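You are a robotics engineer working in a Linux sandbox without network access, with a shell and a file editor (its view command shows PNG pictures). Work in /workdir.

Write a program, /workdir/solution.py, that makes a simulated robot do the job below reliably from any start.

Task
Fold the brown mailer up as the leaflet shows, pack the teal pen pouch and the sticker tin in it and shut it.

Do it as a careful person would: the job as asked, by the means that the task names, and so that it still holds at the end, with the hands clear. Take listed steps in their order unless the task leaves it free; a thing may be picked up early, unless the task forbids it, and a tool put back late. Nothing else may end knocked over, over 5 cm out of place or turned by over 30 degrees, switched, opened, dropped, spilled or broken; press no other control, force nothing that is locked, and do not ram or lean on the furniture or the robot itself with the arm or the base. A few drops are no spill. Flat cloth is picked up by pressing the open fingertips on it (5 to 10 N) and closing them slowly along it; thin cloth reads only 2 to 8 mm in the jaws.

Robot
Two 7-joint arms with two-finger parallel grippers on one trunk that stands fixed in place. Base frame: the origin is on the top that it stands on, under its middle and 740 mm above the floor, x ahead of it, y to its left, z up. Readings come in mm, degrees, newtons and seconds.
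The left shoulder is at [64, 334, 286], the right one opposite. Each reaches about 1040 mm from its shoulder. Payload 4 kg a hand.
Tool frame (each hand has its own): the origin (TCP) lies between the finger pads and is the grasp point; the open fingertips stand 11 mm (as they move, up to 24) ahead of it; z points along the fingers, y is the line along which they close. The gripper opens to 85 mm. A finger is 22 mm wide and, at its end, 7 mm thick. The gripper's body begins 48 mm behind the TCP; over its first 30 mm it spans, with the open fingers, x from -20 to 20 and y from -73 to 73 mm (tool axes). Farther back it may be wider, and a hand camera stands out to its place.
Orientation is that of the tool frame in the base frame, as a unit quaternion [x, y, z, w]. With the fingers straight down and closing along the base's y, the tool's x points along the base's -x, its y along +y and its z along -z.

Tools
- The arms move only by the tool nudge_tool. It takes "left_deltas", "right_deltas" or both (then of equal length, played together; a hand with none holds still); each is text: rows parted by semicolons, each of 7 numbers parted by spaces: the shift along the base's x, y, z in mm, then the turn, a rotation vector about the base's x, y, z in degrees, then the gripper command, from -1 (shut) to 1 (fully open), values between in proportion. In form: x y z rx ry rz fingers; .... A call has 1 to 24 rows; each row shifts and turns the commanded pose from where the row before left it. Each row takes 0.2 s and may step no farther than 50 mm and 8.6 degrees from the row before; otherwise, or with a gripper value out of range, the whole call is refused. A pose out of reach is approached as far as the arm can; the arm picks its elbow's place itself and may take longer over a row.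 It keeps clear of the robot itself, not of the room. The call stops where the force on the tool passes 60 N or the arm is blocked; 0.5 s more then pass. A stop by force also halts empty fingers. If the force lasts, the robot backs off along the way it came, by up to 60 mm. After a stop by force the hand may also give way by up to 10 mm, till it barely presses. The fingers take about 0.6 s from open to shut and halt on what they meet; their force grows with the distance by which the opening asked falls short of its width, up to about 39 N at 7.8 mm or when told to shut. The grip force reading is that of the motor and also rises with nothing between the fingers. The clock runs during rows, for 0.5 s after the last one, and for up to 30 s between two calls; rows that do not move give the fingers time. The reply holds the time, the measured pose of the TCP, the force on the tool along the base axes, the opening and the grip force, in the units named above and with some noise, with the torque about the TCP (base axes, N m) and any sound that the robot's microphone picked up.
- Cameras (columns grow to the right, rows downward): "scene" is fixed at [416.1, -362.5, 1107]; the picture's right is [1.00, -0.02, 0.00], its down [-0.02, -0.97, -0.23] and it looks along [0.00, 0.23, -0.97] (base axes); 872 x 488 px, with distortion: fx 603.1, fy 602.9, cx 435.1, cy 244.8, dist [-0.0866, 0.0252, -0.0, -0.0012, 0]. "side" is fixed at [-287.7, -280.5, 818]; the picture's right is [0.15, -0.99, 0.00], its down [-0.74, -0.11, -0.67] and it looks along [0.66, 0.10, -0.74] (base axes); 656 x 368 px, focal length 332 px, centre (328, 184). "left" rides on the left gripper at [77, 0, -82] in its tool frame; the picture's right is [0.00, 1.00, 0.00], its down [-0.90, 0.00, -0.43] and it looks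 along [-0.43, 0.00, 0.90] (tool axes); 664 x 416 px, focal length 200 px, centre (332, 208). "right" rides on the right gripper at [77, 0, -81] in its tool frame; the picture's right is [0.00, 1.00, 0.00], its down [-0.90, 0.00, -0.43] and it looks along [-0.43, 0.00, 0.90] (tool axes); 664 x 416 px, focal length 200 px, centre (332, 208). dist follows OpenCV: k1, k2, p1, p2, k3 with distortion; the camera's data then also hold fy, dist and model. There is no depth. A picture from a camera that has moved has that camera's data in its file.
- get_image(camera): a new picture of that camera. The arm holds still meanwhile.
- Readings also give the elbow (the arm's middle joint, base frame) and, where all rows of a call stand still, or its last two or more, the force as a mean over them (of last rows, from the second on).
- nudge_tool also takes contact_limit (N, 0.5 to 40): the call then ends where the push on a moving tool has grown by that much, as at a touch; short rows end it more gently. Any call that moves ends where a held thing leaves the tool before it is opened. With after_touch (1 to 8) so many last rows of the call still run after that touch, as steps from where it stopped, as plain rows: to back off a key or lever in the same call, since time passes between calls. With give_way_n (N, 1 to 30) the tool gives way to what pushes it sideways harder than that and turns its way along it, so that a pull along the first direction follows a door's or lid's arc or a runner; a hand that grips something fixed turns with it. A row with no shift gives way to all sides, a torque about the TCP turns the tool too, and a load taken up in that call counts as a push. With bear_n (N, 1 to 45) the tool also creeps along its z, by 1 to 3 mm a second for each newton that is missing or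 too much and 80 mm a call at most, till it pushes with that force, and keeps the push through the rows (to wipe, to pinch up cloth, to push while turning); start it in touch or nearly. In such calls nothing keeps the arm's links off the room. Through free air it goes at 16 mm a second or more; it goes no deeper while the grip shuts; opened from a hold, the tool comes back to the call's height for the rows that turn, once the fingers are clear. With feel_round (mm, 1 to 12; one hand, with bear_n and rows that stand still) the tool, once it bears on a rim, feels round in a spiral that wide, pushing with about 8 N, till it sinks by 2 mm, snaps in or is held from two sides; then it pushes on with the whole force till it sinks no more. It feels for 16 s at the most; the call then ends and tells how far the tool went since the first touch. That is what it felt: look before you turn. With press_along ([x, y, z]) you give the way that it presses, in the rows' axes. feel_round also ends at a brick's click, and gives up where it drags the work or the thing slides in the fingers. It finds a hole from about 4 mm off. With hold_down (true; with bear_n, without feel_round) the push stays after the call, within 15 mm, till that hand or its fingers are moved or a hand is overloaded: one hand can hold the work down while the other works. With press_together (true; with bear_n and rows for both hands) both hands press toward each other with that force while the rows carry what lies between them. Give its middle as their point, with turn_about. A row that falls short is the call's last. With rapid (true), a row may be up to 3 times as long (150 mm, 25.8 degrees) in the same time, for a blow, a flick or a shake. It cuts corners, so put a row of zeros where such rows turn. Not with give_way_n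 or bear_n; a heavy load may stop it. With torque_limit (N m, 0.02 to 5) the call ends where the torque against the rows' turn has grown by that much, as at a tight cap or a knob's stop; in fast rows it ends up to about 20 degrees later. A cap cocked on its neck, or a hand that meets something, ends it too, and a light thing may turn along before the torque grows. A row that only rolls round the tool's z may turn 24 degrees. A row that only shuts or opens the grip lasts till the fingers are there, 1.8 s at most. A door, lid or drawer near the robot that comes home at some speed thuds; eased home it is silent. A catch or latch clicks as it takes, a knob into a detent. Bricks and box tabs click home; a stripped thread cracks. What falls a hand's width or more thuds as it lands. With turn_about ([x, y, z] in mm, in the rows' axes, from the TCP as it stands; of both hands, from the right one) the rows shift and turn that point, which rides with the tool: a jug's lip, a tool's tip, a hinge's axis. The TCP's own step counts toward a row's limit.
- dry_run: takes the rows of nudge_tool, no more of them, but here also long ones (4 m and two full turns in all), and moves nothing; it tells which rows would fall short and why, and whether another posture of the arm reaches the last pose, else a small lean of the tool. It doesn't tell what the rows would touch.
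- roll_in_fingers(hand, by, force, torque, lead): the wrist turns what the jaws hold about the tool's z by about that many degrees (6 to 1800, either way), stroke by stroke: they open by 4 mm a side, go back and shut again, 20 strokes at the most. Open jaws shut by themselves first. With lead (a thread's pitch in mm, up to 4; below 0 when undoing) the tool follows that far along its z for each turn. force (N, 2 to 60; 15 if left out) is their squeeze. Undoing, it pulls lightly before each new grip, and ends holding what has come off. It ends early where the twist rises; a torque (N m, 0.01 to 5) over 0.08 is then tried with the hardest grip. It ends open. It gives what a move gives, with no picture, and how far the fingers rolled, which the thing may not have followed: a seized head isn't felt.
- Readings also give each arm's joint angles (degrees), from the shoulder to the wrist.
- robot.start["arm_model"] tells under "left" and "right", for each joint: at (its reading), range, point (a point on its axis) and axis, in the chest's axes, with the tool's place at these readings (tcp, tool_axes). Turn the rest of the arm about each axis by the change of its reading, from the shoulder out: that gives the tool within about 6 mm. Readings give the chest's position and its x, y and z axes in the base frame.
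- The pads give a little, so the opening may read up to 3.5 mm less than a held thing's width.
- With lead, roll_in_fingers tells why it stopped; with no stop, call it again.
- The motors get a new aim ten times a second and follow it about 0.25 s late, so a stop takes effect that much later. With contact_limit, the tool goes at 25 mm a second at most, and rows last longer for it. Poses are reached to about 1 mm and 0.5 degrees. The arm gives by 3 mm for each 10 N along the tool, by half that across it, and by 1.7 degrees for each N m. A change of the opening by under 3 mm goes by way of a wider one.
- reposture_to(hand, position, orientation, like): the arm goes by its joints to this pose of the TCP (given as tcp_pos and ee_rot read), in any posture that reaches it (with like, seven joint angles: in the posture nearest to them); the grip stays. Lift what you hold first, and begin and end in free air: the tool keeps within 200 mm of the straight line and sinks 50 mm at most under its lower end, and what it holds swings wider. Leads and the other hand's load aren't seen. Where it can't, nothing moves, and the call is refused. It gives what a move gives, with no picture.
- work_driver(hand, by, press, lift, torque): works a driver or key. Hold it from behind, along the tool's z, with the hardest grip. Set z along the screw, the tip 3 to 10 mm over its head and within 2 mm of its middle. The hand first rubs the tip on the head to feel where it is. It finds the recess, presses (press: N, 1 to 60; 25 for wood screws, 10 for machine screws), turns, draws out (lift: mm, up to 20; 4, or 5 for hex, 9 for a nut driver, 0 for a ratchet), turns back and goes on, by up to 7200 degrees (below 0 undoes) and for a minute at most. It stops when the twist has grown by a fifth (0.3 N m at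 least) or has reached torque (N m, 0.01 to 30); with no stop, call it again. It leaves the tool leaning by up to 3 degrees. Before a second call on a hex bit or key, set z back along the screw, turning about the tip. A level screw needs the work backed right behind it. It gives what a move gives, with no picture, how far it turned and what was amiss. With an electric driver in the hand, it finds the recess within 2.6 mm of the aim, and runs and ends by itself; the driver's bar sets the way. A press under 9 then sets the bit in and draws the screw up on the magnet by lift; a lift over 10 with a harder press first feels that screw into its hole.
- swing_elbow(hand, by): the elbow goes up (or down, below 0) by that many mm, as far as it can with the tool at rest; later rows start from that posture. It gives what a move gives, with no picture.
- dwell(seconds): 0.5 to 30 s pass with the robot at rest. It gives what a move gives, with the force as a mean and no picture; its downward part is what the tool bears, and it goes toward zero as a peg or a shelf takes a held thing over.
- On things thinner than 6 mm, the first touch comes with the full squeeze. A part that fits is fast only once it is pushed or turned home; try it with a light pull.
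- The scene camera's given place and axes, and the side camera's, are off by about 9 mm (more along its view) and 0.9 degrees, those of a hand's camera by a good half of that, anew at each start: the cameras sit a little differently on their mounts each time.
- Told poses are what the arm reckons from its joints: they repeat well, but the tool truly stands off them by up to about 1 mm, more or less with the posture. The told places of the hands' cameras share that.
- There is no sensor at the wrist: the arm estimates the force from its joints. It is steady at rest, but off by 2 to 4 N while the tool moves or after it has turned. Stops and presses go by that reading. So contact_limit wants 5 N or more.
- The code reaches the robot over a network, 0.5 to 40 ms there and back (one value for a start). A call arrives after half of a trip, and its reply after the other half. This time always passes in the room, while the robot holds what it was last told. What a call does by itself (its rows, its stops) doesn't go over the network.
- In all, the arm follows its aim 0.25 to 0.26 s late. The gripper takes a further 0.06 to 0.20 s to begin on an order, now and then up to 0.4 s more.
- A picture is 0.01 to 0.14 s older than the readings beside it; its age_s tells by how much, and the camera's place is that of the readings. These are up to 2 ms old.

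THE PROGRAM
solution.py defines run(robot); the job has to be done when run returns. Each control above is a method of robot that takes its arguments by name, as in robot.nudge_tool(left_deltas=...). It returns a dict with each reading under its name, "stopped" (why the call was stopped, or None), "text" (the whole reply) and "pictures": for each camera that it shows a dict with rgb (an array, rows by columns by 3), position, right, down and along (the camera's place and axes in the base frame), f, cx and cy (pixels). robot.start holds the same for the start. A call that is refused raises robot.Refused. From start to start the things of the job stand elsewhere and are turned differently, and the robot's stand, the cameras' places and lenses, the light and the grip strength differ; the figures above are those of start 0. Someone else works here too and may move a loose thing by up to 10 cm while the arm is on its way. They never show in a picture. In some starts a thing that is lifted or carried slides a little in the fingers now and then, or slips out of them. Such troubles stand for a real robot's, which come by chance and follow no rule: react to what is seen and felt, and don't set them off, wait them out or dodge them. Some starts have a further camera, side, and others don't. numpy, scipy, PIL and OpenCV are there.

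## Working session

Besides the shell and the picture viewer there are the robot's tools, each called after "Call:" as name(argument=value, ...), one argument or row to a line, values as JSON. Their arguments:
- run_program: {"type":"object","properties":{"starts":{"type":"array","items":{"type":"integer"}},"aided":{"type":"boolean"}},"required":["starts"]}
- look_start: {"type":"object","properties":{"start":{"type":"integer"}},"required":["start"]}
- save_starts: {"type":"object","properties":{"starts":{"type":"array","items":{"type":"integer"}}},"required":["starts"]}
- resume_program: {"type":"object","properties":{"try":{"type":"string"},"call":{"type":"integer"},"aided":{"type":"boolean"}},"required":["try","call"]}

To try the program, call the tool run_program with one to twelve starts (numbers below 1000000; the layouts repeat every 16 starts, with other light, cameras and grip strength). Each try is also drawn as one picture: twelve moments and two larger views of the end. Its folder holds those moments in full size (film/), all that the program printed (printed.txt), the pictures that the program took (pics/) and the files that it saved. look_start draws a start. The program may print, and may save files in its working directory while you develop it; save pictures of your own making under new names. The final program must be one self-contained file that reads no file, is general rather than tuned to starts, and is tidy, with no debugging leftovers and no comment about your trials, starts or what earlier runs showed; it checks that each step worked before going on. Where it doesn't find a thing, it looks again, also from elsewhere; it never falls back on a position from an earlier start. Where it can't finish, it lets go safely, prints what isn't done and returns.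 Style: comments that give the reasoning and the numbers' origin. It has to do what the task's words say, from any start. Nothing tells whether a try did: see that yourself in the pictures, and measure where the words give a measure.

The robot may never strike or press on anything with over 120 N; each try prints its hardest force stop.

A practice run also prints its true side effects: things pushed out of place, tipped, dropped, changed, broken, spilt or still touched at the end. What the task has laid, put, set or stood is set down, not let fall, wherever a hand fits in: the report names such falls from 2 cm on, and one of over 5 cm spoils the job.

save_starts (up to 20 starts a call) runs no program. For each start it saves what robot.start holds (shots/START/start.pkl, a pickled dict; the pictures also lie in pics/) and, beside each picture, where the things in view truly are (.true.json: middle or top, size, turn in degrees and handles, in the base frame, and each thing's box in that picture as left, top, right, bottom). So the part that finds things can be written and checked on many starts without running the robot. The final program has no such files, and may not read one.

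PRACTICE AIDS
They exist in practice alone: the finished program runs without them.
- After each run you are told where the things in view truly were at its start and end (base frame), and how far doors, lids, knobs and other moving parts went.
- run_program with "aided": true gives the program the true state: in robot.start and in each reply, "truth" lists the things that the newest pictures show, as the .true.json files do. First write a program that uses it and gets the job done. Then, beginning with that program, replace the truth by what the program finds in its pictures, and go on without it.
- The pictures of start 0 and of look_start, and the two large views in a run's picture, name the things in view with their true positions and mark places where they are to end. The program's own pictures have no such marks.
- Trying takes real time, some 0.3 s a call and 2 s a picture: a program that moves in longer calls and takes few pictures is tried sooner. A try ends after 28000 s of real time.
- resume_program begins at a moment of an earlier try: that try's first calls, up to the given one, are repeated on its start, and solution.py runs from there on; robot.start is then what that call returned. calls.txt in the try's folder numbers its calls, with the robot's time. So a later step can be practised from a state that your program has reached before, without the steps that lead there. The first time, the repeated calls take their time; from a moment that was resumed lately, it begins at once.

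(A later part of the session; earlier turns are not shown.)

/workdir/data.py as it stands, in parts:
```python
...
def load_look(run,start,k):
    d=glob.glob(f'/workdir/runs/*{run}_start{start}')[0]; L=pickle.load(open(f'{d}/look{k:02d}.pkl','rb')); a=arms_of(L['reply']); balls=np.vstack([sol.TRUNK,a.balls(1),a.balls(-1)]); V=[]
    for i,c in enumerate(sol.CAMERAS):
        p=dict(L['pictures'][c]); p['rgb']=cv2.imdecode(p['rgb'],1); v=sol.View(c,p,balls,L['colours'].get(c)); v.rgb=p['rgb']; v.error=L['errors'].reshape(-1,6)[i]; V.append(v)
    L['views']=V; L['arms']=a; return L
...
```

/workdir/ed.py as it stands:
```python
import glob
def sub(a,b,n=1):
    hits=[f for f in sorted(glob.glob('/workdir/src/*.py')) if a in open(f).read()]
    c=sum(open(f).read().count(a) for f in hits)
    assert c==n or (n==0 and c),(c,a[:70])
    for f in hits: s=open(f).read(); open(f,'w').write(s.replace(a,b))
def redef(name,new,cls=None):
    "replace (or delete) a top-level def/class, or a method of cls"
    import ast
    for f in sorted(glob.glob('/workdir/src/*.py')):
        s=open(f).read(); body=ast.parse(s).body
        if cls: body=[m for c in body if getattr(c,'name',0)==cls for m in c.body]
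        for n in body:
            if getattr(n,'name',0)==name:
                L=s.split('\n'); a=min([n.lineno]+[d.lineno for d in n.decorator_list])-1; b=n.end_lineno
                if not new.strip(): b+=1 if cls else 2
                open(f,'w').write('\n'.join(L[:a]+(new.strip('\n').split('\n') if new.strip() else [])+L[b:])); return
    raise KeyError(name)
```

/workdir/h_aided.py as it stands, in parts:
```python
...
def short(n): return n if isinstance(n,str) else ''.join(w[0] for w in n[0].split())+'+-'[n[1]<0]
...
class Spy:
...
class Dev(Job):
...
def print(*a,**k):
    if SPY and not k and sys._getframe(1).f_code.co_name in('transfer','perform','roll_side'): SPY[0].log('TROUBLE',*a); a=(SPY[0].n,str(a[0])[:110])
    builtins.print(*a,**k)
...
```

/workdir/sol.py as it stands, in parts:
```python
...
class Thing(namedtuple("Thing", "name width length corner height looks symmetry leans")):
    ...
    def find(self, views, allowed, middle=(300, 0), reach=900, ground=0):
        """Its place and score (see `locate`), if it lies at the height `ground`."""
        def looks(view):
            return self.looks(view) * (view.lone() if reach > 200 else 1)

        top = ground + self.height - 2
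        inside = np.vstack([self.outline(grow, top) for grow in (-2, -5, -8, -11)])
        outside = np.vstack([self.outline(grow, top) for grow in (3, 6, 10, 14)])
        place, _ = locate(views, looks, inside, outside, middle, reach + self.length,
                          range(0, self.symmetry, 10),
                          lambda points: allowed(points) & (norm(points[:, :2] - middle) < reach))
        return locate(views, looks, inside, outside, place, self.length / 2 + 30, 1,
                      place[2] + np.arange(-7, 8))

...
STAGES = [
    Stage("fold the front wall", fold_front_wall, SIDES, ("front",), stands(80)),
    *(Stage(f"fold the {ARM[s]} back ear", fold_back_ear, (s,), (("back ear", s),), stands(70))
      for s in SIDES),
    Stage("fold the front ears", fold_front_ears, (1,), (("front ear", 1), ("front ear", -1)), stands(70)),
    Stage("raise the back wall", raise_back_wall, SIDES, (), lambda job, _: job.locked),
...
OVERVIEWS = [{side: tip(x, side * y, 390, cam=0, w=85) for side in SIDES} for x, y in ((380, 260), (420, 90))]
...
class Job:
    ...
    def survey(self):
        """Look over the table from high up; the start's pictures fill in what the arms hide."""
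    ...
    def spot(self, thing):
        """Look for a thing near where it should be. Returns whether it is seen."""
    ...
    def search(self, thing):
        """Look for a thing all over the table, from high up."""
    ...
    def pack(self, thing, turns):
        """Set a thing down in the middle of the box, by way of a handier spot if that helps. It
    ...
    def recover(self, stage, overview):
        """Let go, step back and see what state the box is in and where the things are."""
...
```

Call:
run_program(
  starts=[1,2,5,6,8,9,11,109,14,111],
  aided=true,
)

```text
start 1: the program ran to its end; ended at 15 s after 6 calls; force stops 0; side effects: none; picture: runs/039_start1/film.png
truly, at the start (base frame, mm): brown mailer middle [252.0, -183.0, 2.0], turned 125.0 degrees; teal pen pouch middle [182.0, -568.0, 11.0], turned -44.0 degrees; brown mailer inside top [249.0, -186.0, 3.0], turned 125.0 degrees; sticker tin middle [260.0, 86.0, 9.0], turned 59.0 degrees; brown mailer left front ear middle [392.0, -233.0, 2.0], turned to -0.0 degrees (shut 90.0, open 0.0); brown mailer front wall middle [324.0, -133.0, 2.0], turned to 0.0 degrees (shut 90.0, open 0.0); brown mailer right front ear middle [255.0, -35.0, 2.0], turned to -0.0 degrees (shut 90.0, open 0.0); brown mailer left outer wall middle [326.0, -290.0, 2.0], turned to -0.0 degrees (shut 90.0, open 0.0); brown mailer left wall top middle [346.0, -319.0, 2.0], turned to -0.0 degrees (shut 90.0, open 0.0); brown mailer left inner wall middle [366.0, -347.0, 2.0], turned to -0.0 degrees (shut 90.0, open 0.0); brown mailer left lid wing middle [172.0, -374.0, 2.0], turned to 0.0 degrees (shut 90.0, open 0.0)
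truly, at the end (base frame, mm): brown mailer middle [252.0, -183.0, 2.0], turned 125.0 degrees; teal pen pouch middle [182.0, -568.0, 11.0], turned -44.0 degrees; brown mailer inside top [249.0, -186.0, 3.0], turned 125.0 degrees; sticker tin middle [260.0, 86.0, 9.0], turned 59.0 degrees; brown mailer left front ear middle [392.0, -233.0, 2.0], turned to -0.0 degrees (shut 90.0, open 0.0); brown mailer left outer wall middle [326.0, -290.0, 2.0], turned to -0.0 degrees (shut 90.0, open 0.0); brown mailer left wall top middle [346.0, -319.0, 2.0], turned to -0.0 degrees (shut 90.0, open 0.0); brown mailer left inner wall middle [366.0, -347.0, 2.0], turned to -0.0 degrees (shut 90.0, open 0.0); brown mailer front wall middle [324.0, -133.0, 2.0], turned to 0.0 degrees (shut 90.0, open 0.0); brown mailer left back ear middle [250.0, -331.0, 2.0], turned to 0.0 degrees (shut 90.0, open 0.0); brown mailer back wall middle [180.0, -234.0, 2.0], turned to -0.0 degrees (shut 90.0, open 0.0)
truly, parts that move: brown mailer left front ear turns from 90 (shut) to 0 (open) degrees: -0 at the start, -0 to -0 on the way, -0 at the end; brown mailer front wall turns from 90 (shut) to 0 (open) degrees: 0 at the start, 0 to 0 on the way, 0 at the end; brown mailer right front ear turns from 90 (shut) to 0 (open) degrees: -0 at the start, -0 to -0 on the way, -0 at the end; brown mailer left outer wall turns from 90 (shut) to 0 (open) degrees: -0 at the start, -0 to -0 on the way, -0 at the end; brown mailer left wall top turns from 90 (shut) to 0 (open) degrees: -0 at the start, -0 to -0 on the way, -0 at the end; brown mailer left inner wall turns from 90 (shut) to 0 (open) degrees: -0 at the start, -0 to -0 on the way, -0 at the end; brown mailer left lid wing turns from 90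 (shut) to 0 (open) degrees: 0 at the start, 0 to 0 on the way, 0 at the end; brown mailer left back ear turns from 90 (shut) to 0 (open) degrees: 0 at the start, 0 to 0 on the way, 0 at the end
FAIL fold the front wall 6 TypeError("unsupported operand type(s) for /: 'int' and 'range'")

start 2: the program ran to its end; ended at 17 s after 6 calls; force stops 0; side effects: none; picture: runs/039_start2/film.png
truly, at the start (base frame, mm): brown mailer middle [248.0, 216.0, 2.0], turned 168.0 degrees; teal pen pouch middle [652.0, 155.0, 11.0], turned -116.0 degrees; brown mailer inside top [247.0, 213.0, 3.0], turned 168.0 degrees; sticker tin middle [17.0, 133.0, 9.0], turned 137.0 degrees; brown mailer left lid wing middle [318.0, 22.0, 2.0], turned to 0.0 degrees (shut 90.0, open 0.0); mailer leaflet middle [304.0, -178.0, 133.0], turned -180.0 degrees; brown mailer left back ear middle [347.0, 106.0, 2.0], turned to 0.0 degrees (shut 90.0, open 0.0); brown mailer lid middle [210.0, 46.0, 2.0], turned to -0.0 degrees (shut 90.0, open 0.0); brown mailer left wall top middle [409.0, 181.0, 2.0], turned to 0.0 degrees (shut 90.0, open 0.0); brown mailer left inner wall middle [442.0, 174.0, 2.0], turned to 0.0 degrees (shut 90.0, open 0.0); brown mailer left outer wall middle [375.0, 188.0, 2.0], turned to -0.0 degrees (shut 90.0, open 0.0); brown mailer tuck flap middle [193.0, -35.0, 2.0], turned to -0.0 degrees (shut 90.0, open 0.0); brown mailer back wall middle [229.0, 130.0, 2.0], turned to -0.0 degrees (shut 90.0, open 0.0); brown mailer left front ear middle [384.0, 275.0, 2.0], turned to -0.0 degrees (shut 90.0, open 0.0); brown mailer right lid wing middle [103.0, 69.0, 2.0], turned to 0.0 degrees (shut 90.0, open 0.0); brown mailer right back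 ear middle [112.0, 158.0, 2.0], turned to 0.0 degrees (shut 90.0, open 0.0)
truly, at the end (base frame, mm): brown mailer middle [248.0, 216.0, 2.0], turned 168.0 degrees; teal pen pouch middle [652.0, 155.0, 11.0], turned -116.0 degrees; brown mailer inside top [247.0, 213.0, 3.0], turned 168.0 degrees; sticker tin middle [17.0, 133.0, 9.0], turned 137.0 degrees; mailer leaflet middle [304.0, -178.0, 133.0], turned -180.0 degrees; brown mailer left front ear middle [384.0, 275.0, 2.0], turned to -0.0 degrees (shut 90.0, open 0.0); brown mailer left outer wall middle [375.0, 188.0, 2.0], turned to -0.0 degrees (shut 90.0, open 0.0); brown mailer left wall top middle [409.0, 181.0, 2.0], turned to 0.0 degrees (shut 90.0, open 0.0); brown mailer left inner wall middle [442.0, 174.0, 2.0], turned to 0.0 degrees (shut 90.0, open 0.0); brown mailer front wall middle [267.0, 302.0, 2.0], turned to 0.0 degrees (shut 90.0, open 0.0); brown mailer left back ear middle [347.0, 106.0, 2.0], turned to 0.0 degrees (shut 90.0, open 0.0); brown mailer back wall middle [229.0, 130.0, 2.0], turned to -0.0 degrees (shut 90.0, open 0.0)
truly, parts that move: brown mailer left lid wing turns from 90 (shut) to 0 (open) degrees: 0 at the start, 0 to 0 on the way, 0 at the end; brown mailer left back ear turns from 90 (shut) to 0 (open) degrees: 0 at the start, 0 to 0 on the way, 0 at the end; brown mailer lid turns from 90 (shut) to 0 (open) degrees: -0 at the start, -0 to -0 on the way, -0 at the end; brown mailer left wall top turns from 90 (shut) to 0 (open) degrees: 0 at the start, 0 to 0 on the way, 0 at the end; brown mailer left inner wall turns from 90 (shut) to 0 (open) degrees: 0 at the start, 0 to 0 on the way, 0 at the end; brown mailer left outer wall turns from 90 (shut) to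 0 (open) degrees: -0 at the start, -0 to -0 on the way, -0 at the end; brown mailer tuck flap turns from 90 (shut) to 0 (open) degrees: -0 at the start, -0 to -0 on the way, -0 at the end; brown mailer back wall turns from 90 (shut) to 0 (open) degrees: -0 at the start, -0 to -0 on the way, -0 at the end
FAIL fold the front wall 6 TypeError("unsupported operand type(s) for /: 'int' and 'range'")

start 5: the program ran to its end; ended at 19 s after 6 calls; force stops 0; side effects: none; picture: runs/039_start5/film.png
truly, at the start (base frame, mm): brown mailer middle [215.0, 11.0, 2.0], turned 65.0 degrees; teal pen pouch middle [196.0, -263.0, 11.0], turned 156.0 degrees; brown mailer inside top [211.0, 13.0, 3.0], turned 65.0 degrees; sticker tin middle [214.0, 285.0, 9.0], turned -171.0 degrees; brown mailer right front ear middle [344.0, 83.0, 2.0], turned to -0.0 degrees (shut 90.0, open 0.0); brown mailer right inner wall middle [299.0, 192.0, 2.0], turned to 0.0 degrees (shut 90.0, open 0.0); brown mailer right wall top middle [284.0, 161.0, 2.0], turned to 0.0 degrees (shut 90.0, open 0.0); brown mailer right outer wall middle [270.0, 129.0, 2.0], turned to -0.0 degrees (shut 90.0, open 0.0); brown mailer right back ear middle [187.0, 157.0, 2.0], turned to 0.0 degrees (shut 90.0, open 0.0); brown mailer front wall middle [294.0, -26.0, 2.0], turned to 0.0 degrees (shut 90.0, open 0.0); brown mailer left front ear middle [242.0, -134.0, 2.0], turned to -0.0 degrees (shut 90.0, open 0.0); brown mailer back wall middle [135.0, 48.0, 2.0], turned to -0.0 degrees (shut 90.0, open 0.0); brown mailer right lid wing middle [103.0, 185.0, 2.0], turned to 0.0 degrees (shut 90.0, open 0.0); brown mailer left outer wall middle [160.0, -107.0, 2.0], turned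 to -0.0 degrees (shut 90.0, open 0.0); brown mailer left wall top middle [145.0, -138.0, 2.0], turned to 0.0 degrees (shut 90.0, open 0.0); brown mailer left inner wall middle [130.0, -169.0, 2.0], turned to 0.0 degrees (shut 90.0, open 0.0)
truly, at the end (base frame, mm): brown mailer middle [215.0, 11.0, 2.0], turned 65.0 degrees; teal pen pouch middle [196.0, -263.0, 11.0], turned 156.0 degrees; brown mailer inside top [211.0, 13.0, 3.0], turned 65.0 degrees; sticker tin middle [214.0, 285.0, 9.0], turned -171.0 degrees; brown mailer right inner wall middle [299.0, 192.0, 2.0], turned to 0.0 degrees (shut 90.0, open 0.0); brown mailer right wall top middle [284.0, 161.0, 2.0], turned to 0.0 degrees (shut 90.0, open 0.0); brown mailer right outer wall middle [270.0, 129.0, 2.0], turned to -0.0 degrees (shut 90.0, open 0.0); brown mailer right front ear middle [344.0, 83.0, 2.0], turned to -0.0 degrees (shut 90.0, open 0.0); brown mailer left front ear middle [242.0, -134.0, 2.0], turned to -0.0 degrees (shut 90.0, open 0.0)
truly, parts that move: brown mailer right front ear turns from 90 (shut) to 0 (open) degrees: -0 at the start, -0 to -0 on the way, -0 at the end; brown mailer right inner wall turns from 90 (shut) to 0 (open) degrees: 0 at the start, 0 to 0 on the way, 0 at the end; brown mailer right wall top turns from 90 (shut) to 0 (open) degrees: 0 at the start, 0 to 0 on the way, 0 at the end; brown mailer right outer wall turns from 90 (shut) to 0 (open) degrees: -0 at the start, -0 to -0 on the way, -0 at the end; brown mailer right back ear turns from 90 (shut) to 0 (open) degrees: 0 at the start, 0 to 0 on the way, 0 at the end; brown mailer front wall turns from 90 (shut) to 0 (open) degrees: 0 at the start, 0 to 0 on the way, 0 at the end; brown mailer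 left front ear turns from 90 (shut) to 0 (open) degrees: -0 at the start, -0 to -0 on the way, -0 at the end; brown mailer back wall turns from 90 (shut) to 0 (open) degrees: -0 at the start, -0 to -0 on the way, -0 at the end
FAIL fold the front wall 6 TypeError("unsupported operand type(s) for /: 'int' and 'range'")

start 6: the program ran to its end; ended at 19 s after 6 calls; force stops 0; side effects: none; picture: runs/039_start6/film.png
truly, at the start (base frame, mm): brown mailer middle [241.0, 21.0, 2.0], turned 95.0 degrees; teal pen pouch middle [196.0, -338.0, 11.0], turned -106.0 degrees; brown mailer inside top [237.0, 21.0, 3.0], turned 95.0 degrees; sticker tin middle [80.0, 234.0, 9.0], turned -87.0 degrees; brown mailer right front ear middle [316.0, 149.0, 2.0], turned to -0.0 degrees (shut 90.0, open 0.0); brown mailer left front ear middle [338.0, -90.0, 2.0], turned to -0.0 degrees (shut 90.0, open 0.0); brown mailer front wall middle [328.0, 30.0, 2.0], turned to -0.0 degrees (shut 90.0, open 0.0); brown mailer left inner wall middle [259.0, -177.0, 2.0], turned to 0.0 degrees (shut 90.0, open 0.0); brown mailer left wall top middle [256.0, -143.0, 2.0], turned to 0.0 degrees (shut 90.0, open 0.0); brown mailer left outer wall middle [253.0, -108.0, 2.0], turned to -0.0 degrees (shut 90.0, open 0.0); brown mailer right outer wall middle [229.0, 151.0, 2.0], turned to -0.0 degrees (shut 90.0, open 0.0); brown mailer right wall top middle [225.0, 186.0, 2.0], turned to 0.0 degrees (shut 90.0, open 0.0); brown mailer right inner wall middle [222.0, 220.0, 2.0], turned to 0.0 degrees (shut 90.0, open 0.0); brown mailer right back ear middle [143.0, 133.0, 2.0], turned to 0.0 degrees (shut 90.0, open 0.0); brown mailer left back ear middle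 [165.0, -106.0, 2.0], turned to 0.0 degrees (shut 90.0, open 0.0); brown mailer back wall middle [153.0, 13.0, 2.0], turned to -0.0 degrees (shut 90.0, open 0.0)
truly, at the end (base frame, mm): brown mailer middle [241.0, 21.0, 2.0], turned 95.0 degrees; teal pen pouch middle [196.0, -338.0, 11.0], turned -106.0 degrees; brown mailer inside top [237.0, 21.0, 3.0], turned 95.0 degrees; sticker tin middle [80.0, 234.0, 9.0], turned -87.0 degrees; brown mailer right front ear middle [316.0, 149.0, 2.0], turned to -0.0 degrees (shut 90.0, open 0.0); brown mailer left inner wall middle [259.0, -177.0, 2.0], turned to 0.0 degrees (shut 90.0, open 0.0); brown mailer right inner wall middle [222.0, 220.0, 2.0], turned to 0.0 degrees (shut 90.0, open 0.0); brown mailer left wall top middle [256.0, -143.0, 2.0], turned to 0.0 degrees (shut 90.0, open 0.0); brown mailer right wall top middle [225.0, 186.0, 2.0], turned to 0.0 degrees (shut 90.0, open 0.0); brown mailer left front ear middle [338.0, -90.0, 2.0], turned to -0.0 degrees (shut 90.0, open 0.0); brown mailer right outer wall middle [229.0, 151.0, 2.0], turned to -0.0 degrees (shut 90.0, open 0.0); brown mailer left outer wall middle [253.0, -108.0, 2.0], turned to -0.0 degrees (shut 90.0, open 0.0)
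truly, parts that move: brown mailer right front ear turns from 90 (shut) to 0 (open) degrees: -0 at the start, -0 to -0 on the way, -0 at the end; brown mailer left front ear turns from 90 (shut) to 0 (open) degrees: -0 at the start, -0 to -0 on the way, -0 at the end; brown mailer front wall turns from 90 (shut) to 0 (open) degrees: -0 at the start, -0 to -0 on the way, -0 at the end; brown mailer left inner wall turns from 90 (shut) to 0 (open) degrees: 0 at the start, 0 to 0 on the way, 0 at the end; brown mailer left wall top turns from 90 (shut) to 0 (open) degrees: 0 at the start, 0 to 0 on the way, 0 at the end; brown mailer left outer wall turns from 90 (shut) to 0 (open) degrees: -0 at the start, -0 to -0 on the way, -0 at the end; brown mailer right outer wall turns from 90 (shut) to 0 (open) degrees: -0 at the start, -0 to -0 on the way, -0 at the end; brown mailer right wall top turns from 90 (shut) to 0 (open) degrees: 0 at the start, 0 to 0 on the way, 0 at the end
FAIL fold the front wall 6 TypeError("unsupported operand type(s) for /: 'int' and 'range'")

start 8: the program ran to its end; ended at 18 s after 6 calls; force stops 0; side effects: none; picture: runs/039_start8/film.png
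truly, at the start (base frame, mm): brown mailer middle [202.0, 75.0, 2.0], turned 116.0 degrees; teal pen pouch middle [155.0, -310.0, 11.0], turned 9.0 degrees; brown mailer inside top [198.0, 73.0, 3.0], turned 116.0 degrees; sticker tin middle [214.0, 342.0, 9.0], turned -158.0 degrees; brown mailer left front ear middle [332.0, 5.0, 2.0], turned to -0.0 degrees (shut 90.0, open 0.0); brown mailer left wall top middle [274.0, -74.0, 2.0], turned to 0.0 degrees (shut 90.0, open 0.0); brown mailer left outer wall middle [259.0, -42.0, 2.0], turned to -0.0 degrees (shut 90.0, open 0.0); brown mailer left inner wall middle [289.0, -104.0, 2.0], turned to 0.0 degrees (shut 90.0, open 0.0); brown mailer front wall middle [281.0, 113.0, 2.0], turned to 0.0 degrees (shut 90.0, open 0.0); brown mailer left back ear middle [177.0, -71.0, 2.0], turned to 0.0 degrees (shut 90.0, open 0.0); brown mailer back wall middle [123.0, 36.0, 2.0], turned to -0.0 degrees (shut 90.0, open 0.0); brown mailer right front ear middle [227.0, 220.0, 2.0], turned to -0.0 degrees (shut 90.0, open 0.0); brown mailer left lid wing middle [93.0, -101.0, 2.0], turned to 0.0 degrees (shut 90.0, open 0.0); brown mailer right outer wall middle [145.0, 191.0, 2.0], turned to -0.0 degrees (shut 90.0, open 0.0); brown mailer lid middle [45.0, -2.0, 2.0], turned to -0.0 degrees (shut 90.0, open 0.0); brown mailer right back ear middle [72.0, 144.0, 2.0], turned to 0.0 degrees (shut 90.0, open 0.0)
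truly, at the end (base frame, mm): brown mailer middle [202.0, 75.0, 2.0], turned 116.0 degrees; teal pen pouch middle [155.0, -310.0, 11.0], turned 9.0 degrees; brown mailer inside top [198.0, 73.0, 3.0], turned 116.0 degrees; sticker tin middle [214.0, 342.0, 9.0], turned -158.0 degrees; brown mailer right front ear middle [227.0, 220.0, 2.0], turned to -0.0 degrees (shut 90.0, open 0.0); brown mailer front wall middle [281.0, 113.0, 2.0], turned to 0.0 degrees (shut 90.0, open 0.0); brown mailer left inner wall middle [289.0, -104.0, 2.0], turned to 0.0 degrees (shut 90.0, open 0.0)
truly, parts that move: brown mailer left front ear turns from 90 (shut) to 0 (open) degrees: -0 at the start, -0 to -0 on the way, -0 at the end; brown mailer left wall top turns from 90 (shut) to 0 (open) degrees: 0 at the start, 0 to 0 on the way, 0 at the end; brown mailer left outer wall turns from 90 (shut) to 0 (open) degrees: -0 at the start, -0 to -0 on the way, -0 at the end; brown mailer left inner wall turns from 90 (shut) to 0 (open) degrees: 0 at the start, 0 to 0 on the way, 0 at the end; brown mailer front wall turns from 90 (shut) to 0 (open) degrees: 0 at the start, 0 to 0 on the way, 0 at the end; brown mailer left back ear turns from 90 (shut) to 0 (open) degrees: 0 at the start, 0 to 0 on the way, 0 at the end; brown mailer back wall turns from 90 (shut) to 0 (open) degrees: -0 at the start, -0 to -0 on the way, -0 at the end; brown mailer right front ear turns from 90 (shut) to 0 (open) degrees: -0 at the start, -0 to -0 on the way, -0 at the end
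FAIL fold the front wall 6 TypeError("unsupported operand type(s) for /: 'int' and 'range'")

start 9: the program ran to its end; ended at 15 s after 6 calls; force stops 0; side effects: none; picture: runs/039_start9/film.png
truly, at the start (base frame, mm): brown mailer middle [217.0, -244.0, 2.0], turned 80.0 degrees; teal pen pouch middle [206.0, -594.0, 11.0], turned -146.0 degrees; brown mailer inside top [213.0, -244.0, 3.0], turned 80.0 degrees; sticker tin middle [109.0, 46.0, 9.0], turned -131.0 degrees; brown mailer right front ear middle [323.0, -141.0, 2.0], turned to -0.0 degrees (shut 90.0, open 0.0); brown mailer right inner wall middle [252.0, -48.0, 2.0], turned to 0.0 degrees (shut 90.0, open 0.0); brown mailer right wall top middle [246.0, -82.0, 2.0], turned to 0.0 degrees (shut 90.0, open 0.0); brown mailer right outer wall middle [239.0, -116.0, 2.0], turned to -0.0 degrees (shut 90.0, open 0.0); brown mailer front wall middle [303.0, -260.0, 2.0], turned to 0.0 degrees (shut 90.0, open 0.0); brown mailer left inner wall middle [182.0, -440.0, 2.0], turned to 0.0 degrees (shut 90.0, open 0.0)
truly, at the end (base frame, mm): brown mailer middle [217.0, -244.0, 2.0], turned 80.0 degrees; teal pen pouch middle [206.0, -594.0, 11.0], turned -146.0 degrees; brown mailer inside top [213.0, -244.0, 3.0], turned 80.0 degrees; sticker tin middle [109.0, 46.0, 9.0], turned -131.0 degrees; brown mailer front wall middle [303.0, -260.0, 2.0], turned to 0.0 degrees (shut 90.0, open 0.0); brown mailer right front ear middle [323.0, -141.0, 2.0], turned to -0.0 degrees (shut 90.0, open 0.0); brown mailer left front ear middle [281.0, -378.0, 2.0], turned to -0.0 degrees (shut 90.0, open 0.0); brown mailer right outer wall middle [239.0, -116.0, 2.0], turned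 to -0.0 degrees (shut 90.0, open 0.0)
truly, parts that move: brown mailer right front ear turns from 90 (shut) to 0 (open) degrees: -0 at the start, -0 to -0 on the way, -0 at the end; brown mailer right inner wall turns from 90 (shut) to 0 (open) degrees: 0 at the start, 0 to 0 on the way, 0 at the end; brown mailer right wall top turns from 90 (shut) to 0 (open) degrees: 0 at the start, 0 to 0 on the way, 0 at the end; brown mailer right outer wall turns from 90 (shut) to 0 (open) degrees: -0 at the start, -0 to -0 on the way, -0 at the end; brown mailer front wall turns from 90 (shut) to 0 (open) degrees: 0 at the start, 0 to 0 on the way, 0 at the end; brown mailer left inner wall turns from 90 (shut) to 0 (open) degrees: 0 at the start, 0 to 0 on the way, 0 at the end; brown mailer left front ear turns from 90 (shut) to 0 (open) degrees: -0 at the start, -0 to -0 on the way, -0 at the end
FAIL fold the front wall 6 TypeError("unsupported operand type(s) for /: 'int' and 'range'")

start 11: the program ran to its end; ended at 16 s after 6 calls; force stops 0; side effects: none; picture: runs/039_start11/film.png
truly, at the start (base frame, mm): brown mailer middle [254.0, -154.0, 2.0], turned 115.0 degrees; teal pen pouch middle [228.0, -517.0, 11.0], turned -48.0 degrees; brown mailer inside top [250.0, -155.0, 3.0], turned 115.0 degrees; sticker tin middle [145.0, 171.0, 9.0], turned 133.0 degrees; brown mailer front wall middle [333.0, -117.0, 2.0], turned to 0.0 degrees (shut 90.0, open 0.0); brown mailer right front ear middle [282.0, -8.0, 2.0], turned to -0.0 degrees (shut 90.0, open 0.0); brown mailer left front ear middle [382.0, -226.0, 2.0], turned to -0.0 degrees (shut 90.0, open 0.0); brown mailer right outer wall middle [199.0, -36.0, 2.0], turned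 to -0.0 degrees (shut 90.0, open 0.0); brown mailer right wall top middle [184.0, -4.0, 2.0], turned to 0.0 degrees (shut 90.0, open 0.0); brown mailer right inner wall middle [170.0, 27.0, 2.0], turned to 0.0 degrees (shut 90.0, open 0.0); brown mailer left outer wall middle [308.0, -272.0, 2.0], turned to -0.0 degrees (shut 90.0, open 0.0); brown mailer back wall middle [173.0, -191.0, 2.0], turned to -0.0 degrees (shut 90.0, open 0.0); brown mailer right back ear middle [125.0, -81.0, 2.0], turned to 0.0 degrees (shut 90.0, open 0.0); brown mailer left wall top middle [323.0, -303.0, 2.0], turned to 0.0 degrees (shut 90.0, open 0.0); brown mailer left inner wall middle [337.0, -334.0, 2.0], turned to 0.0 degrees (shut 90.0, open 0.0); brown mailer left back ear middle [225.0, -299.0, 2.0], turned to 0.0 degrees (shut 90.0, open 0.0)
truly, at the end (base frame, mm): brown mailer middle [254.0, -154.0, 2.0], turned 115.0 degrees; teal pen pouch middle [228.0, -517.0, 11.0], turned -48.0 degrees; brown mailer inside top [250.0, -155.0, 3.0], turned 115.0 degrees; sticker tin middle [145.0, 171.0, 9.0], turned 133.0 degrees; brown mailer left front ear middle [382.0, -226.0, 2.0], turned to -0.0 degrees (shut 90.0, open 0.0); brown mailer left wall top middle [323.0, -303.0, 2.0], turned to 0.0 degrees (shut 90.0, open 0.0); brown mailer left outer wall middle [308.0, -272.0, 2.0], turned to -0.0 degrees (shut 90.0, open 0.0); brown mailer left inner wall middle [337.0, -334.0, 2.0], turned to 0.0 degrees (shut 90.0, open 0.0); brown mailer front wall middle [333.0, -117.0, 2.0], turned to 0.0 degrees (shut 90.0, open 0.0); brown mailer left back ear middle [225.0, -299.0, 2.0], turned to 0.0 degrees (shut 90.0, open 0.0)
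truly, parts that move: brown mailer front wall turns from 90 (shut) to 0 (open) degrees: 0 at the start, 0 to 0 on the way, 0 at the end; brown mailer right front ear turns from 90 (shut) to 0 (open) degrees: -0 at the start, -0 to -0 on the way, -0 at the end; brown mailer left front ear turns from 90 (shut) to 0 (open) degrees: -0 at the start, -0 to -0 on the way, -0 at the end; brown mailer right outer wall turns from 90 (shut) to 0 (open) degrees: -0 at the start, -0 to -0 on the way, -0 at the end; brown mailer right wall top turns from 90 (shut) to 0 (open) degrees: 0 at the start, 0 to 0 on the way, 0 at the end; brown mailer right inner wall turns from 90 (shut) to 0 (open) degrees: 0 at the start, 0 to 0 on the way, 0 at the end; brown mailer left outer wall turns from 90 (shut) to 0 (open) degrees: -0 at the start, -0 to -0 on the way, -0 at the end; brown mailer back wall turns from 90 (shut) to 0 (open) degrees: -0 at the start, -0 to -0 on the way, -0 at the end
FAIL fold the front wall 6 TypeError("unsupported operand type(s) for /: 'int' and 'range'")

start 109: the program ran to its end; ended at 14 s after 6 calls; force stops 0; side effects: none; picture: runs/039_start109/film.png
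truly, at the start (base frame, mm): brown mailer middle [232.0, -146.0, 2.0], turned 102.0 degrees; teal pen pouch middle [177.0, -606.0, 11.0], turned -32.0 degrees; brown mailer inside top [228.0, -147.0, 3.0], turned 102.0 degrees; sticker tin middle [120.0, 110.0, 9.0], turned 75.0 degrees; brown mailer right front ear middle [292.0, -11.0, 2.0], turned to -0.0 degrees (shut 90.0, open 0.0); brown mailer front wall middle [318.0, -128.0, 2.0], turned to 0.0 degrees (shut 90.0, open 0.0); brown mailer right outer wall middle [205.0, -19.0, 2.0], turned to -0.0 degrees (shut 90.0, open 0.0); brown mailer right wall top middle [198.0, 15.0, 2.0], turned to 0.0 degrees (shut 90.0, open 0.0); brown mailer left front ear middle [342.0, -246.0, 2.0], turned to -0.0 degrees (shut 90.0, open 0.0); brown mailer right inner wall middle [190.0, 48.0, 2.0], turned to 0.0 degrees (shut 90.0, open 0.0); brown mailer right back ear middle [122.0, -47.0, 2.0], turned to 0.0 degrees (shut 90.0, open 0.0); brown mailer left outer wall middle [259.0, -274.0, 2.0], turned to -0.0 degrees (shut 90.0, open 0.0); brown mailer back wall middle [146.0, -165.0, 2.0], turned to -0.0 degrees (shut 90.0, open 0.0); brown mailer left wall top middle [266.0, -308.0, 2.0], turned to 0.0 degrees (shut 90.0, open 0.0); brown mailer left back ear middle [172.0, -282.0, 2.0], turned to 0.0 degrees (shut 90.0, open 0.0); brown mailer left inner wall middle [273.0, -341.0, 2.0], turned to 0.0 degrees (shut 90.0, open 0.0)
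truly, at the end (base frame, mm): brown mailer middle [232.0, -146.0, 2.0], turned 102.0 degrees; teal pen pouch middle [177.0, -606.0, 11.0], turned -32.0 degrees; brown mailer inside top [228.0, -147.0, 3.0], turned 102.0 degrees; sticker tin middle [120.0, 110.0, 9.0], turned 75.0 degrees; brown mailer left front ear middle [342.0, -246.0, 2.0], turned to -0.0 degrees (shut 90.0, open 0.0); brown mailer left outer wall middle [259.0, -274.0, 2.0], turned to -0.0 degrees (shut 90.0, open 0.0); brown mailer left wall top middle [266.0, -308.0, 2.0], turned to 0.0 degrees (shut 90.0, open 0.0); brown mailer left inner wall middle [273.0, -341.0, 2.0], turned to 0.0 degrees (shut 90.0, open 0.0); brown mailer front wall middle [318.0, -128.0, 2.0], turned to 0.0 degrees (shut 90.0, open 0.0)
truly, parts that move: brown mailer right front ear turns from 90 (shut) to 0 (open) degrees: -0 at the start, -0 to -0 on the way, -0 at the end; brown mailer front wall turns from 90 (shut) to 0 (open) degrees: 0 at the start, 0 to 0 on the way, 0 at the end; brown mailer right outer wall turns from 90 (shut) to 0 (open) degrees: -0 at the start, -0 to -0 on the way, -0 at the end; brown mailer right wall top turns from 90 (shut) to 0 (open) degrees: 0 at the start, 0 to 0 on the way, 0 at the end; brown mailer left front ear turns from 90 (shut) to 0 (open) degrees: -0 at the start, -0 to -0 on the way, -0 at the end; brown mailer right inner wall turns from 90 (shut) to 0 (open) degrees: 0 at the start, 0 to 0 on the way, 0 at the end; brown mailer right back ear turns from 90 (shut) to 0 (open) degrees: 0 at the start, 0 to 0 on the way, 0 at the end; brown mailer left outer wall turns from 90 (shut) to 0 (open) degrees: -0 at the start, -0 to -0 on the way, -0 at the end
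FAIL fold the front wall 6 TypeError("unsupported operand type(s) for /: 'int' and 'range'")

start 14: the program ran to its end; ended at 15 s after 6 calls; force stops 0; side effects: none; picture: runs/039_start14/film.png
truly, at the start (base frame, mm): brown mailer middle [138.0, 160.0, 2.0], turned 129.0 degrees; teal pen pouch middle [72.0, 545.0, 11.0], turned 164.0 degrees; brown mailer inside top [135.0, 157.0, 3.0], turned 129.0 degrees; sticker tin middle [37.0, -133.0, 9.0], turned -142.0 degrees; mailer leaflet middle [454.0, 195.0, 133.0], turned -73.0 degrees; brown mailer left inner wall middle [264.0, 6.0, 2.0], turned to 0.0 degrees (shut 90.0, open 0.0); brown mailer left front ear middle [281.0, 122.0, 2.0], turned to -0.0 degrees (shut 90.0, open 0.0); brown mailer left wall top middle [242.0, 32.0, 2.0], turned to 0.0 degrees (shut 90.0, open 0.0); brown mailer left outer wall middle [220.0, 59.0, 2.0], turned to -0.0 degrees (shut 90.0, open 0.0); brown mailer left back ear middle [147.0, 12.0, 2.0], turned to 0.0 degrees (shut 90.0, open 0.0); brown mailer front wall middle [206.0, 215.0, 2.0], turned to 0.0 degrees (shut 90.0, open 0.0); brown mailer left lid wing middle [72.0, -36.0, 2.0], turned to 0.0 degrees (shut 90.0, open 0.0); brown mailer back wall middle [70.0, 104.0, 2.0], turned to -0.0 degrees (shut 90.0, open 0.0); brown mailer right front ear middle [129.0, 308.0, 2.0], turned to -0.0 degrees (shut 90.0, open 0.0); brown mailer lid middle [3.0, 50.0, 2.0], turned to -0.0 degrees (shut 90.0, open 0.0)
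truly, at the end (base frame, mm): brown mailer middle [138.0, 160.0, 2.0], turned 129.0 degrees; teal pen pouch middle [72.0, 545.0, 11.0], turned 164.0 degrees; brown mailer inside top [135.0, 157.0, 3.0], turned 129.0 degrees; sticker tin middle [37.0, -133.0, 9.0], turned -142.0 degrees; mailer leaflet middle [454.0, 195.0, 133.0], turned -73.0 degrees; brown mailer left front ear middle [281.0, 122.0, 2.0], turned to -0.0 degrees (shut 90.0, open 0.0); brown mailer front wall middle [206.0, 215.0, 2.0], turned to 0.0 degrees (shut 90.0, open 0.0)
truly, parts that move: brown mailer left inner wall turns from 90 (shut) to 0 (open) degrees: 0 at the start, 0 to 0 on the way, 0 at the end; brown mailer left front ear turns from 90 (shut) to 0 (open) degrees: -0 at the start, -0 to -0 on the way, -0 at the end; brown mailer left wall top turns from 90 (shut) to 0 (open) degrees: 0 at the start, 0 to 0 on the way, 0 at the end; brown mailer left outer wall turns from 90 (shut) to 0 (open) degrees: -0 at the start, -0 to -0 on the way, -0 at the end; brown mailer left back ear turns from 90 (shut) to 0 (open) degrees: 0 at the start, 0 to 0 on the way, 0 at the end; brown mailer front wall turns from 90 (shut) to 0 (open) degrees: 0 at the start, 0 to 0 on the way, 0 at the end; brown mailer left lid wing turns from 90 (shut) to 0 (open) degrees: 0 at the start, 0 to 0 on the way, 0 at the end; brown mailer back wall turns from 90 (shut) to 0 (open) degrees: -0 at the start, -0 to -0 on the way, -0 at the end
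FAIL fold the front wall 6 TypeError("unsupported operand type(s) for /: 'int' and 'range'")

start 111: the program ran to its end; ended at 19 s after 6 calls; force stops 0; side effects: none; picture: runs/039_start111/film.png
truly, at the start (base frame, mm): brown mailer middle [253.0, 16.0, 2.0], turned 121.0 degrees; teal pen pouch middle [186.0, -298.0, 11.0], turned 10.0 degrees; brown mailer inside top [250.0, 13.0, 3.0], turned 121.0 degrees; sticker tin middle [270.0, 236.0, 9.0], turned 99.0 degrees; brown mailer front wall middle [328.0, 61.0, 2.0], turned to 0.0 degrees (shut 90.0, open 0.0); brown mailer right front ear middle [265.0, 163.0, 2.0], turned to -0.0 degrees (shut 90.0, open 0.0); brown mailer left inner wall middle [356.0, -155.0, 2.0], turned to 0.0 degrees (shut 90.0, open 0.0); brown mailer left front ear middle [389.0, -42.0, 2.0], turned to -0.0 degrees (shut 90.0, open 0.0); brown mailer left wall top middle [338.0, -126.0, 2.0], turned to 0.0 degrees (shut 90.0, open 0.0); brown mailer right outer wall middle [186.0, 127.0, 2.0], turned to -0.0 degrees (shut 90.0, open 0.0); brown mailer right wall top middle [168.0, 157.0, 2.0], turned to 0.0 degrees (shut 90.0, open 0.0); brown mailer left outer wall middle [320.0, -96.0, 2.0], turned to -0.0 degrees (shut 90.0, open 0.0); brown mailer right inner wall middle [150.0, 186.0, 2.0], turned to 0.0 degrees (shut 90.0, open 0.0); brown mailer left back ear middle [241.0, -132.0, 2.0], turned to 0.0 degrees (shut 90.0, open 0.0); brown mailer back wall middle [178.0, -30.0, 2.0], turned to -0.0 degrees (shut 90.0, open 0.0); brown mailer right back ear middle [117.0, 73.0, 2.0], turned to 0.0 degrees (shut 90.0, open 0.0)
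truly, at the end (base frame, mm): brown mailer middle [253.0, 16.0, 2.0], turned 121.0 degrees; teal pen pouch middle [186.0, -298.0, 11.0], turned 10.0 degrees; brown mailer inside top [250.0, 13.0, 3.0], turned 121.0 degrees; sticker tin middle [270.0, 236.0, 9.0], turned 99.0 degrees; brown mailer left inner wall middle [356.0, -155.0, 2.0], turned to 0.0 degrees (shut 90.0, open 0.0); brown mailer left wall top middle [338.0, -126.0, 2.0], turned to 0.0 degrees (shut 90.0, open 0.0); brown mailer right front ear middle [265.0, 163.0, 2.0], turned to -0.0 degrees (shut 90.0, open 0.0); brown mailer left outer wall middle [320.0, -96.0, 2.0], turned to -0.0 degrees (shut 90.0, open 0.0); brown mailer left back ear middle [241.0, -132.0, 2.0], turned to 0.0 degrees (shut 90.0, open 0.0); brown mailer front wall middle [328.0, 61.0, 2.0], turned to 0.0 degrees (shut 90.0, open 0.0)
truly, parts that move: brown mailer front wall turns from 90 (shut) to 0 (open) degrees: 0 at the start, 0 to 0 on the way, 0 at the end; brown mailer right front ear turns from 90 (shut) to 0 (open) degrees: -0 at the start, -0 to -0 on the way, -0 at the end; brown mailer left inner wall turns from 90 (shut) to 0 (open) degrees: 0 at the start, 0 to 0 on the way, 0 at the end; brown mailer left front ear turns from 90 (shut) to 0 (open) degrees: -0 at the start, -0 to -0 on the way, -0 at the end; brown mailer left wall top turns from 90 (shut) to 0 (open) degrees: 0 at the start, 0 to 0 on the way, 0 at the end; brown mailer right outer wall turns from 90 (shut) to 0 (open) degrees: -0 at the start, -0 to -0 on the way, -0 at the end; brown mailer right wall top turns from 90 (shut) to 0 (open) degrees: 0 at the start, 0 to 0 on the way, 0 at the end; brown mailer left outer wall turns from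 90 (shut) to 0 (open) degrees: -0 at the start, -0 to -0 on the way, -0 at the end
FAIL fold the front wall 6 TypeError("unsupported operand type(s) for /: 'int' and 'range'")
```

```bash
cd /workdir && python3 - <<'E'
from ed import *
sub("middle, reach + self.length,\n","middle, reach + self.length, 4,\n")
E
./mk h_aided.py; cat > smoke.py <<'E'
"replays saved pictures through the Job's seeing code"
from data import *
import solution as S,types,os
os.chdir('/tmp')
def robot(run,st,k):
    L=load_look(run,st,k); pics={c:{**L['pictures'][c],'rgb':v.rgb} for c,v in zip(S.CAMERAS,L['views'])}; rep={**L['reply'],'pictures':pics,'stopped':None,'arm_model':{h:{'axis':[[0,0,-1]]} for h in('left','right')}}
    f=lambda **k:rep
    return L,types.SimpleNamespace(start=rep,Refused=KeyError,get_image=f,nudge_tool=f,reposture_to=f,swing_elbow=f,dwell=f)
L,r=robot('036',12,1); spy=S.Spy(r); j=spy.job=S.Dev(spy); j.survey(); print(j.place,*j.things.values())
j.search(S.TIN); j.recover(S.STAGES[4],S.OVERVIEWS[0]); print(j.place,*j.things.values(),{short(k):round(v) for k,v in j.folds.items() if abs(v)>4})
L,spy.r=robot('036',12,39); j.place=L['place']; j.folds=L['folds']; j.arms.reply=L['reply']
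for t in (S.POUCH,S.TIN):
    j.things[t]=j.place+[50,50,0]; print(j.spot(t),j.things[t]-j.place); j.pack(t,(90,)); print(j.packed[-1].name)
E
python3 smoke.py; python3 -m pyflakes sol.py 2>&1 | head
```

```text
[238.7 117.9 115.8] [ 198.5 -292.5   10. ] [249. 366.   0.]
[238.7 117.9 115.8] [ 198.5 -292.5   10. ] [249. 366.   0.] {}
True [-7.  -5.  93.2]
pen pouch
True [ -6.   -5.  -79.8]
sticker tin
python3.13: No module named pyflakes
```

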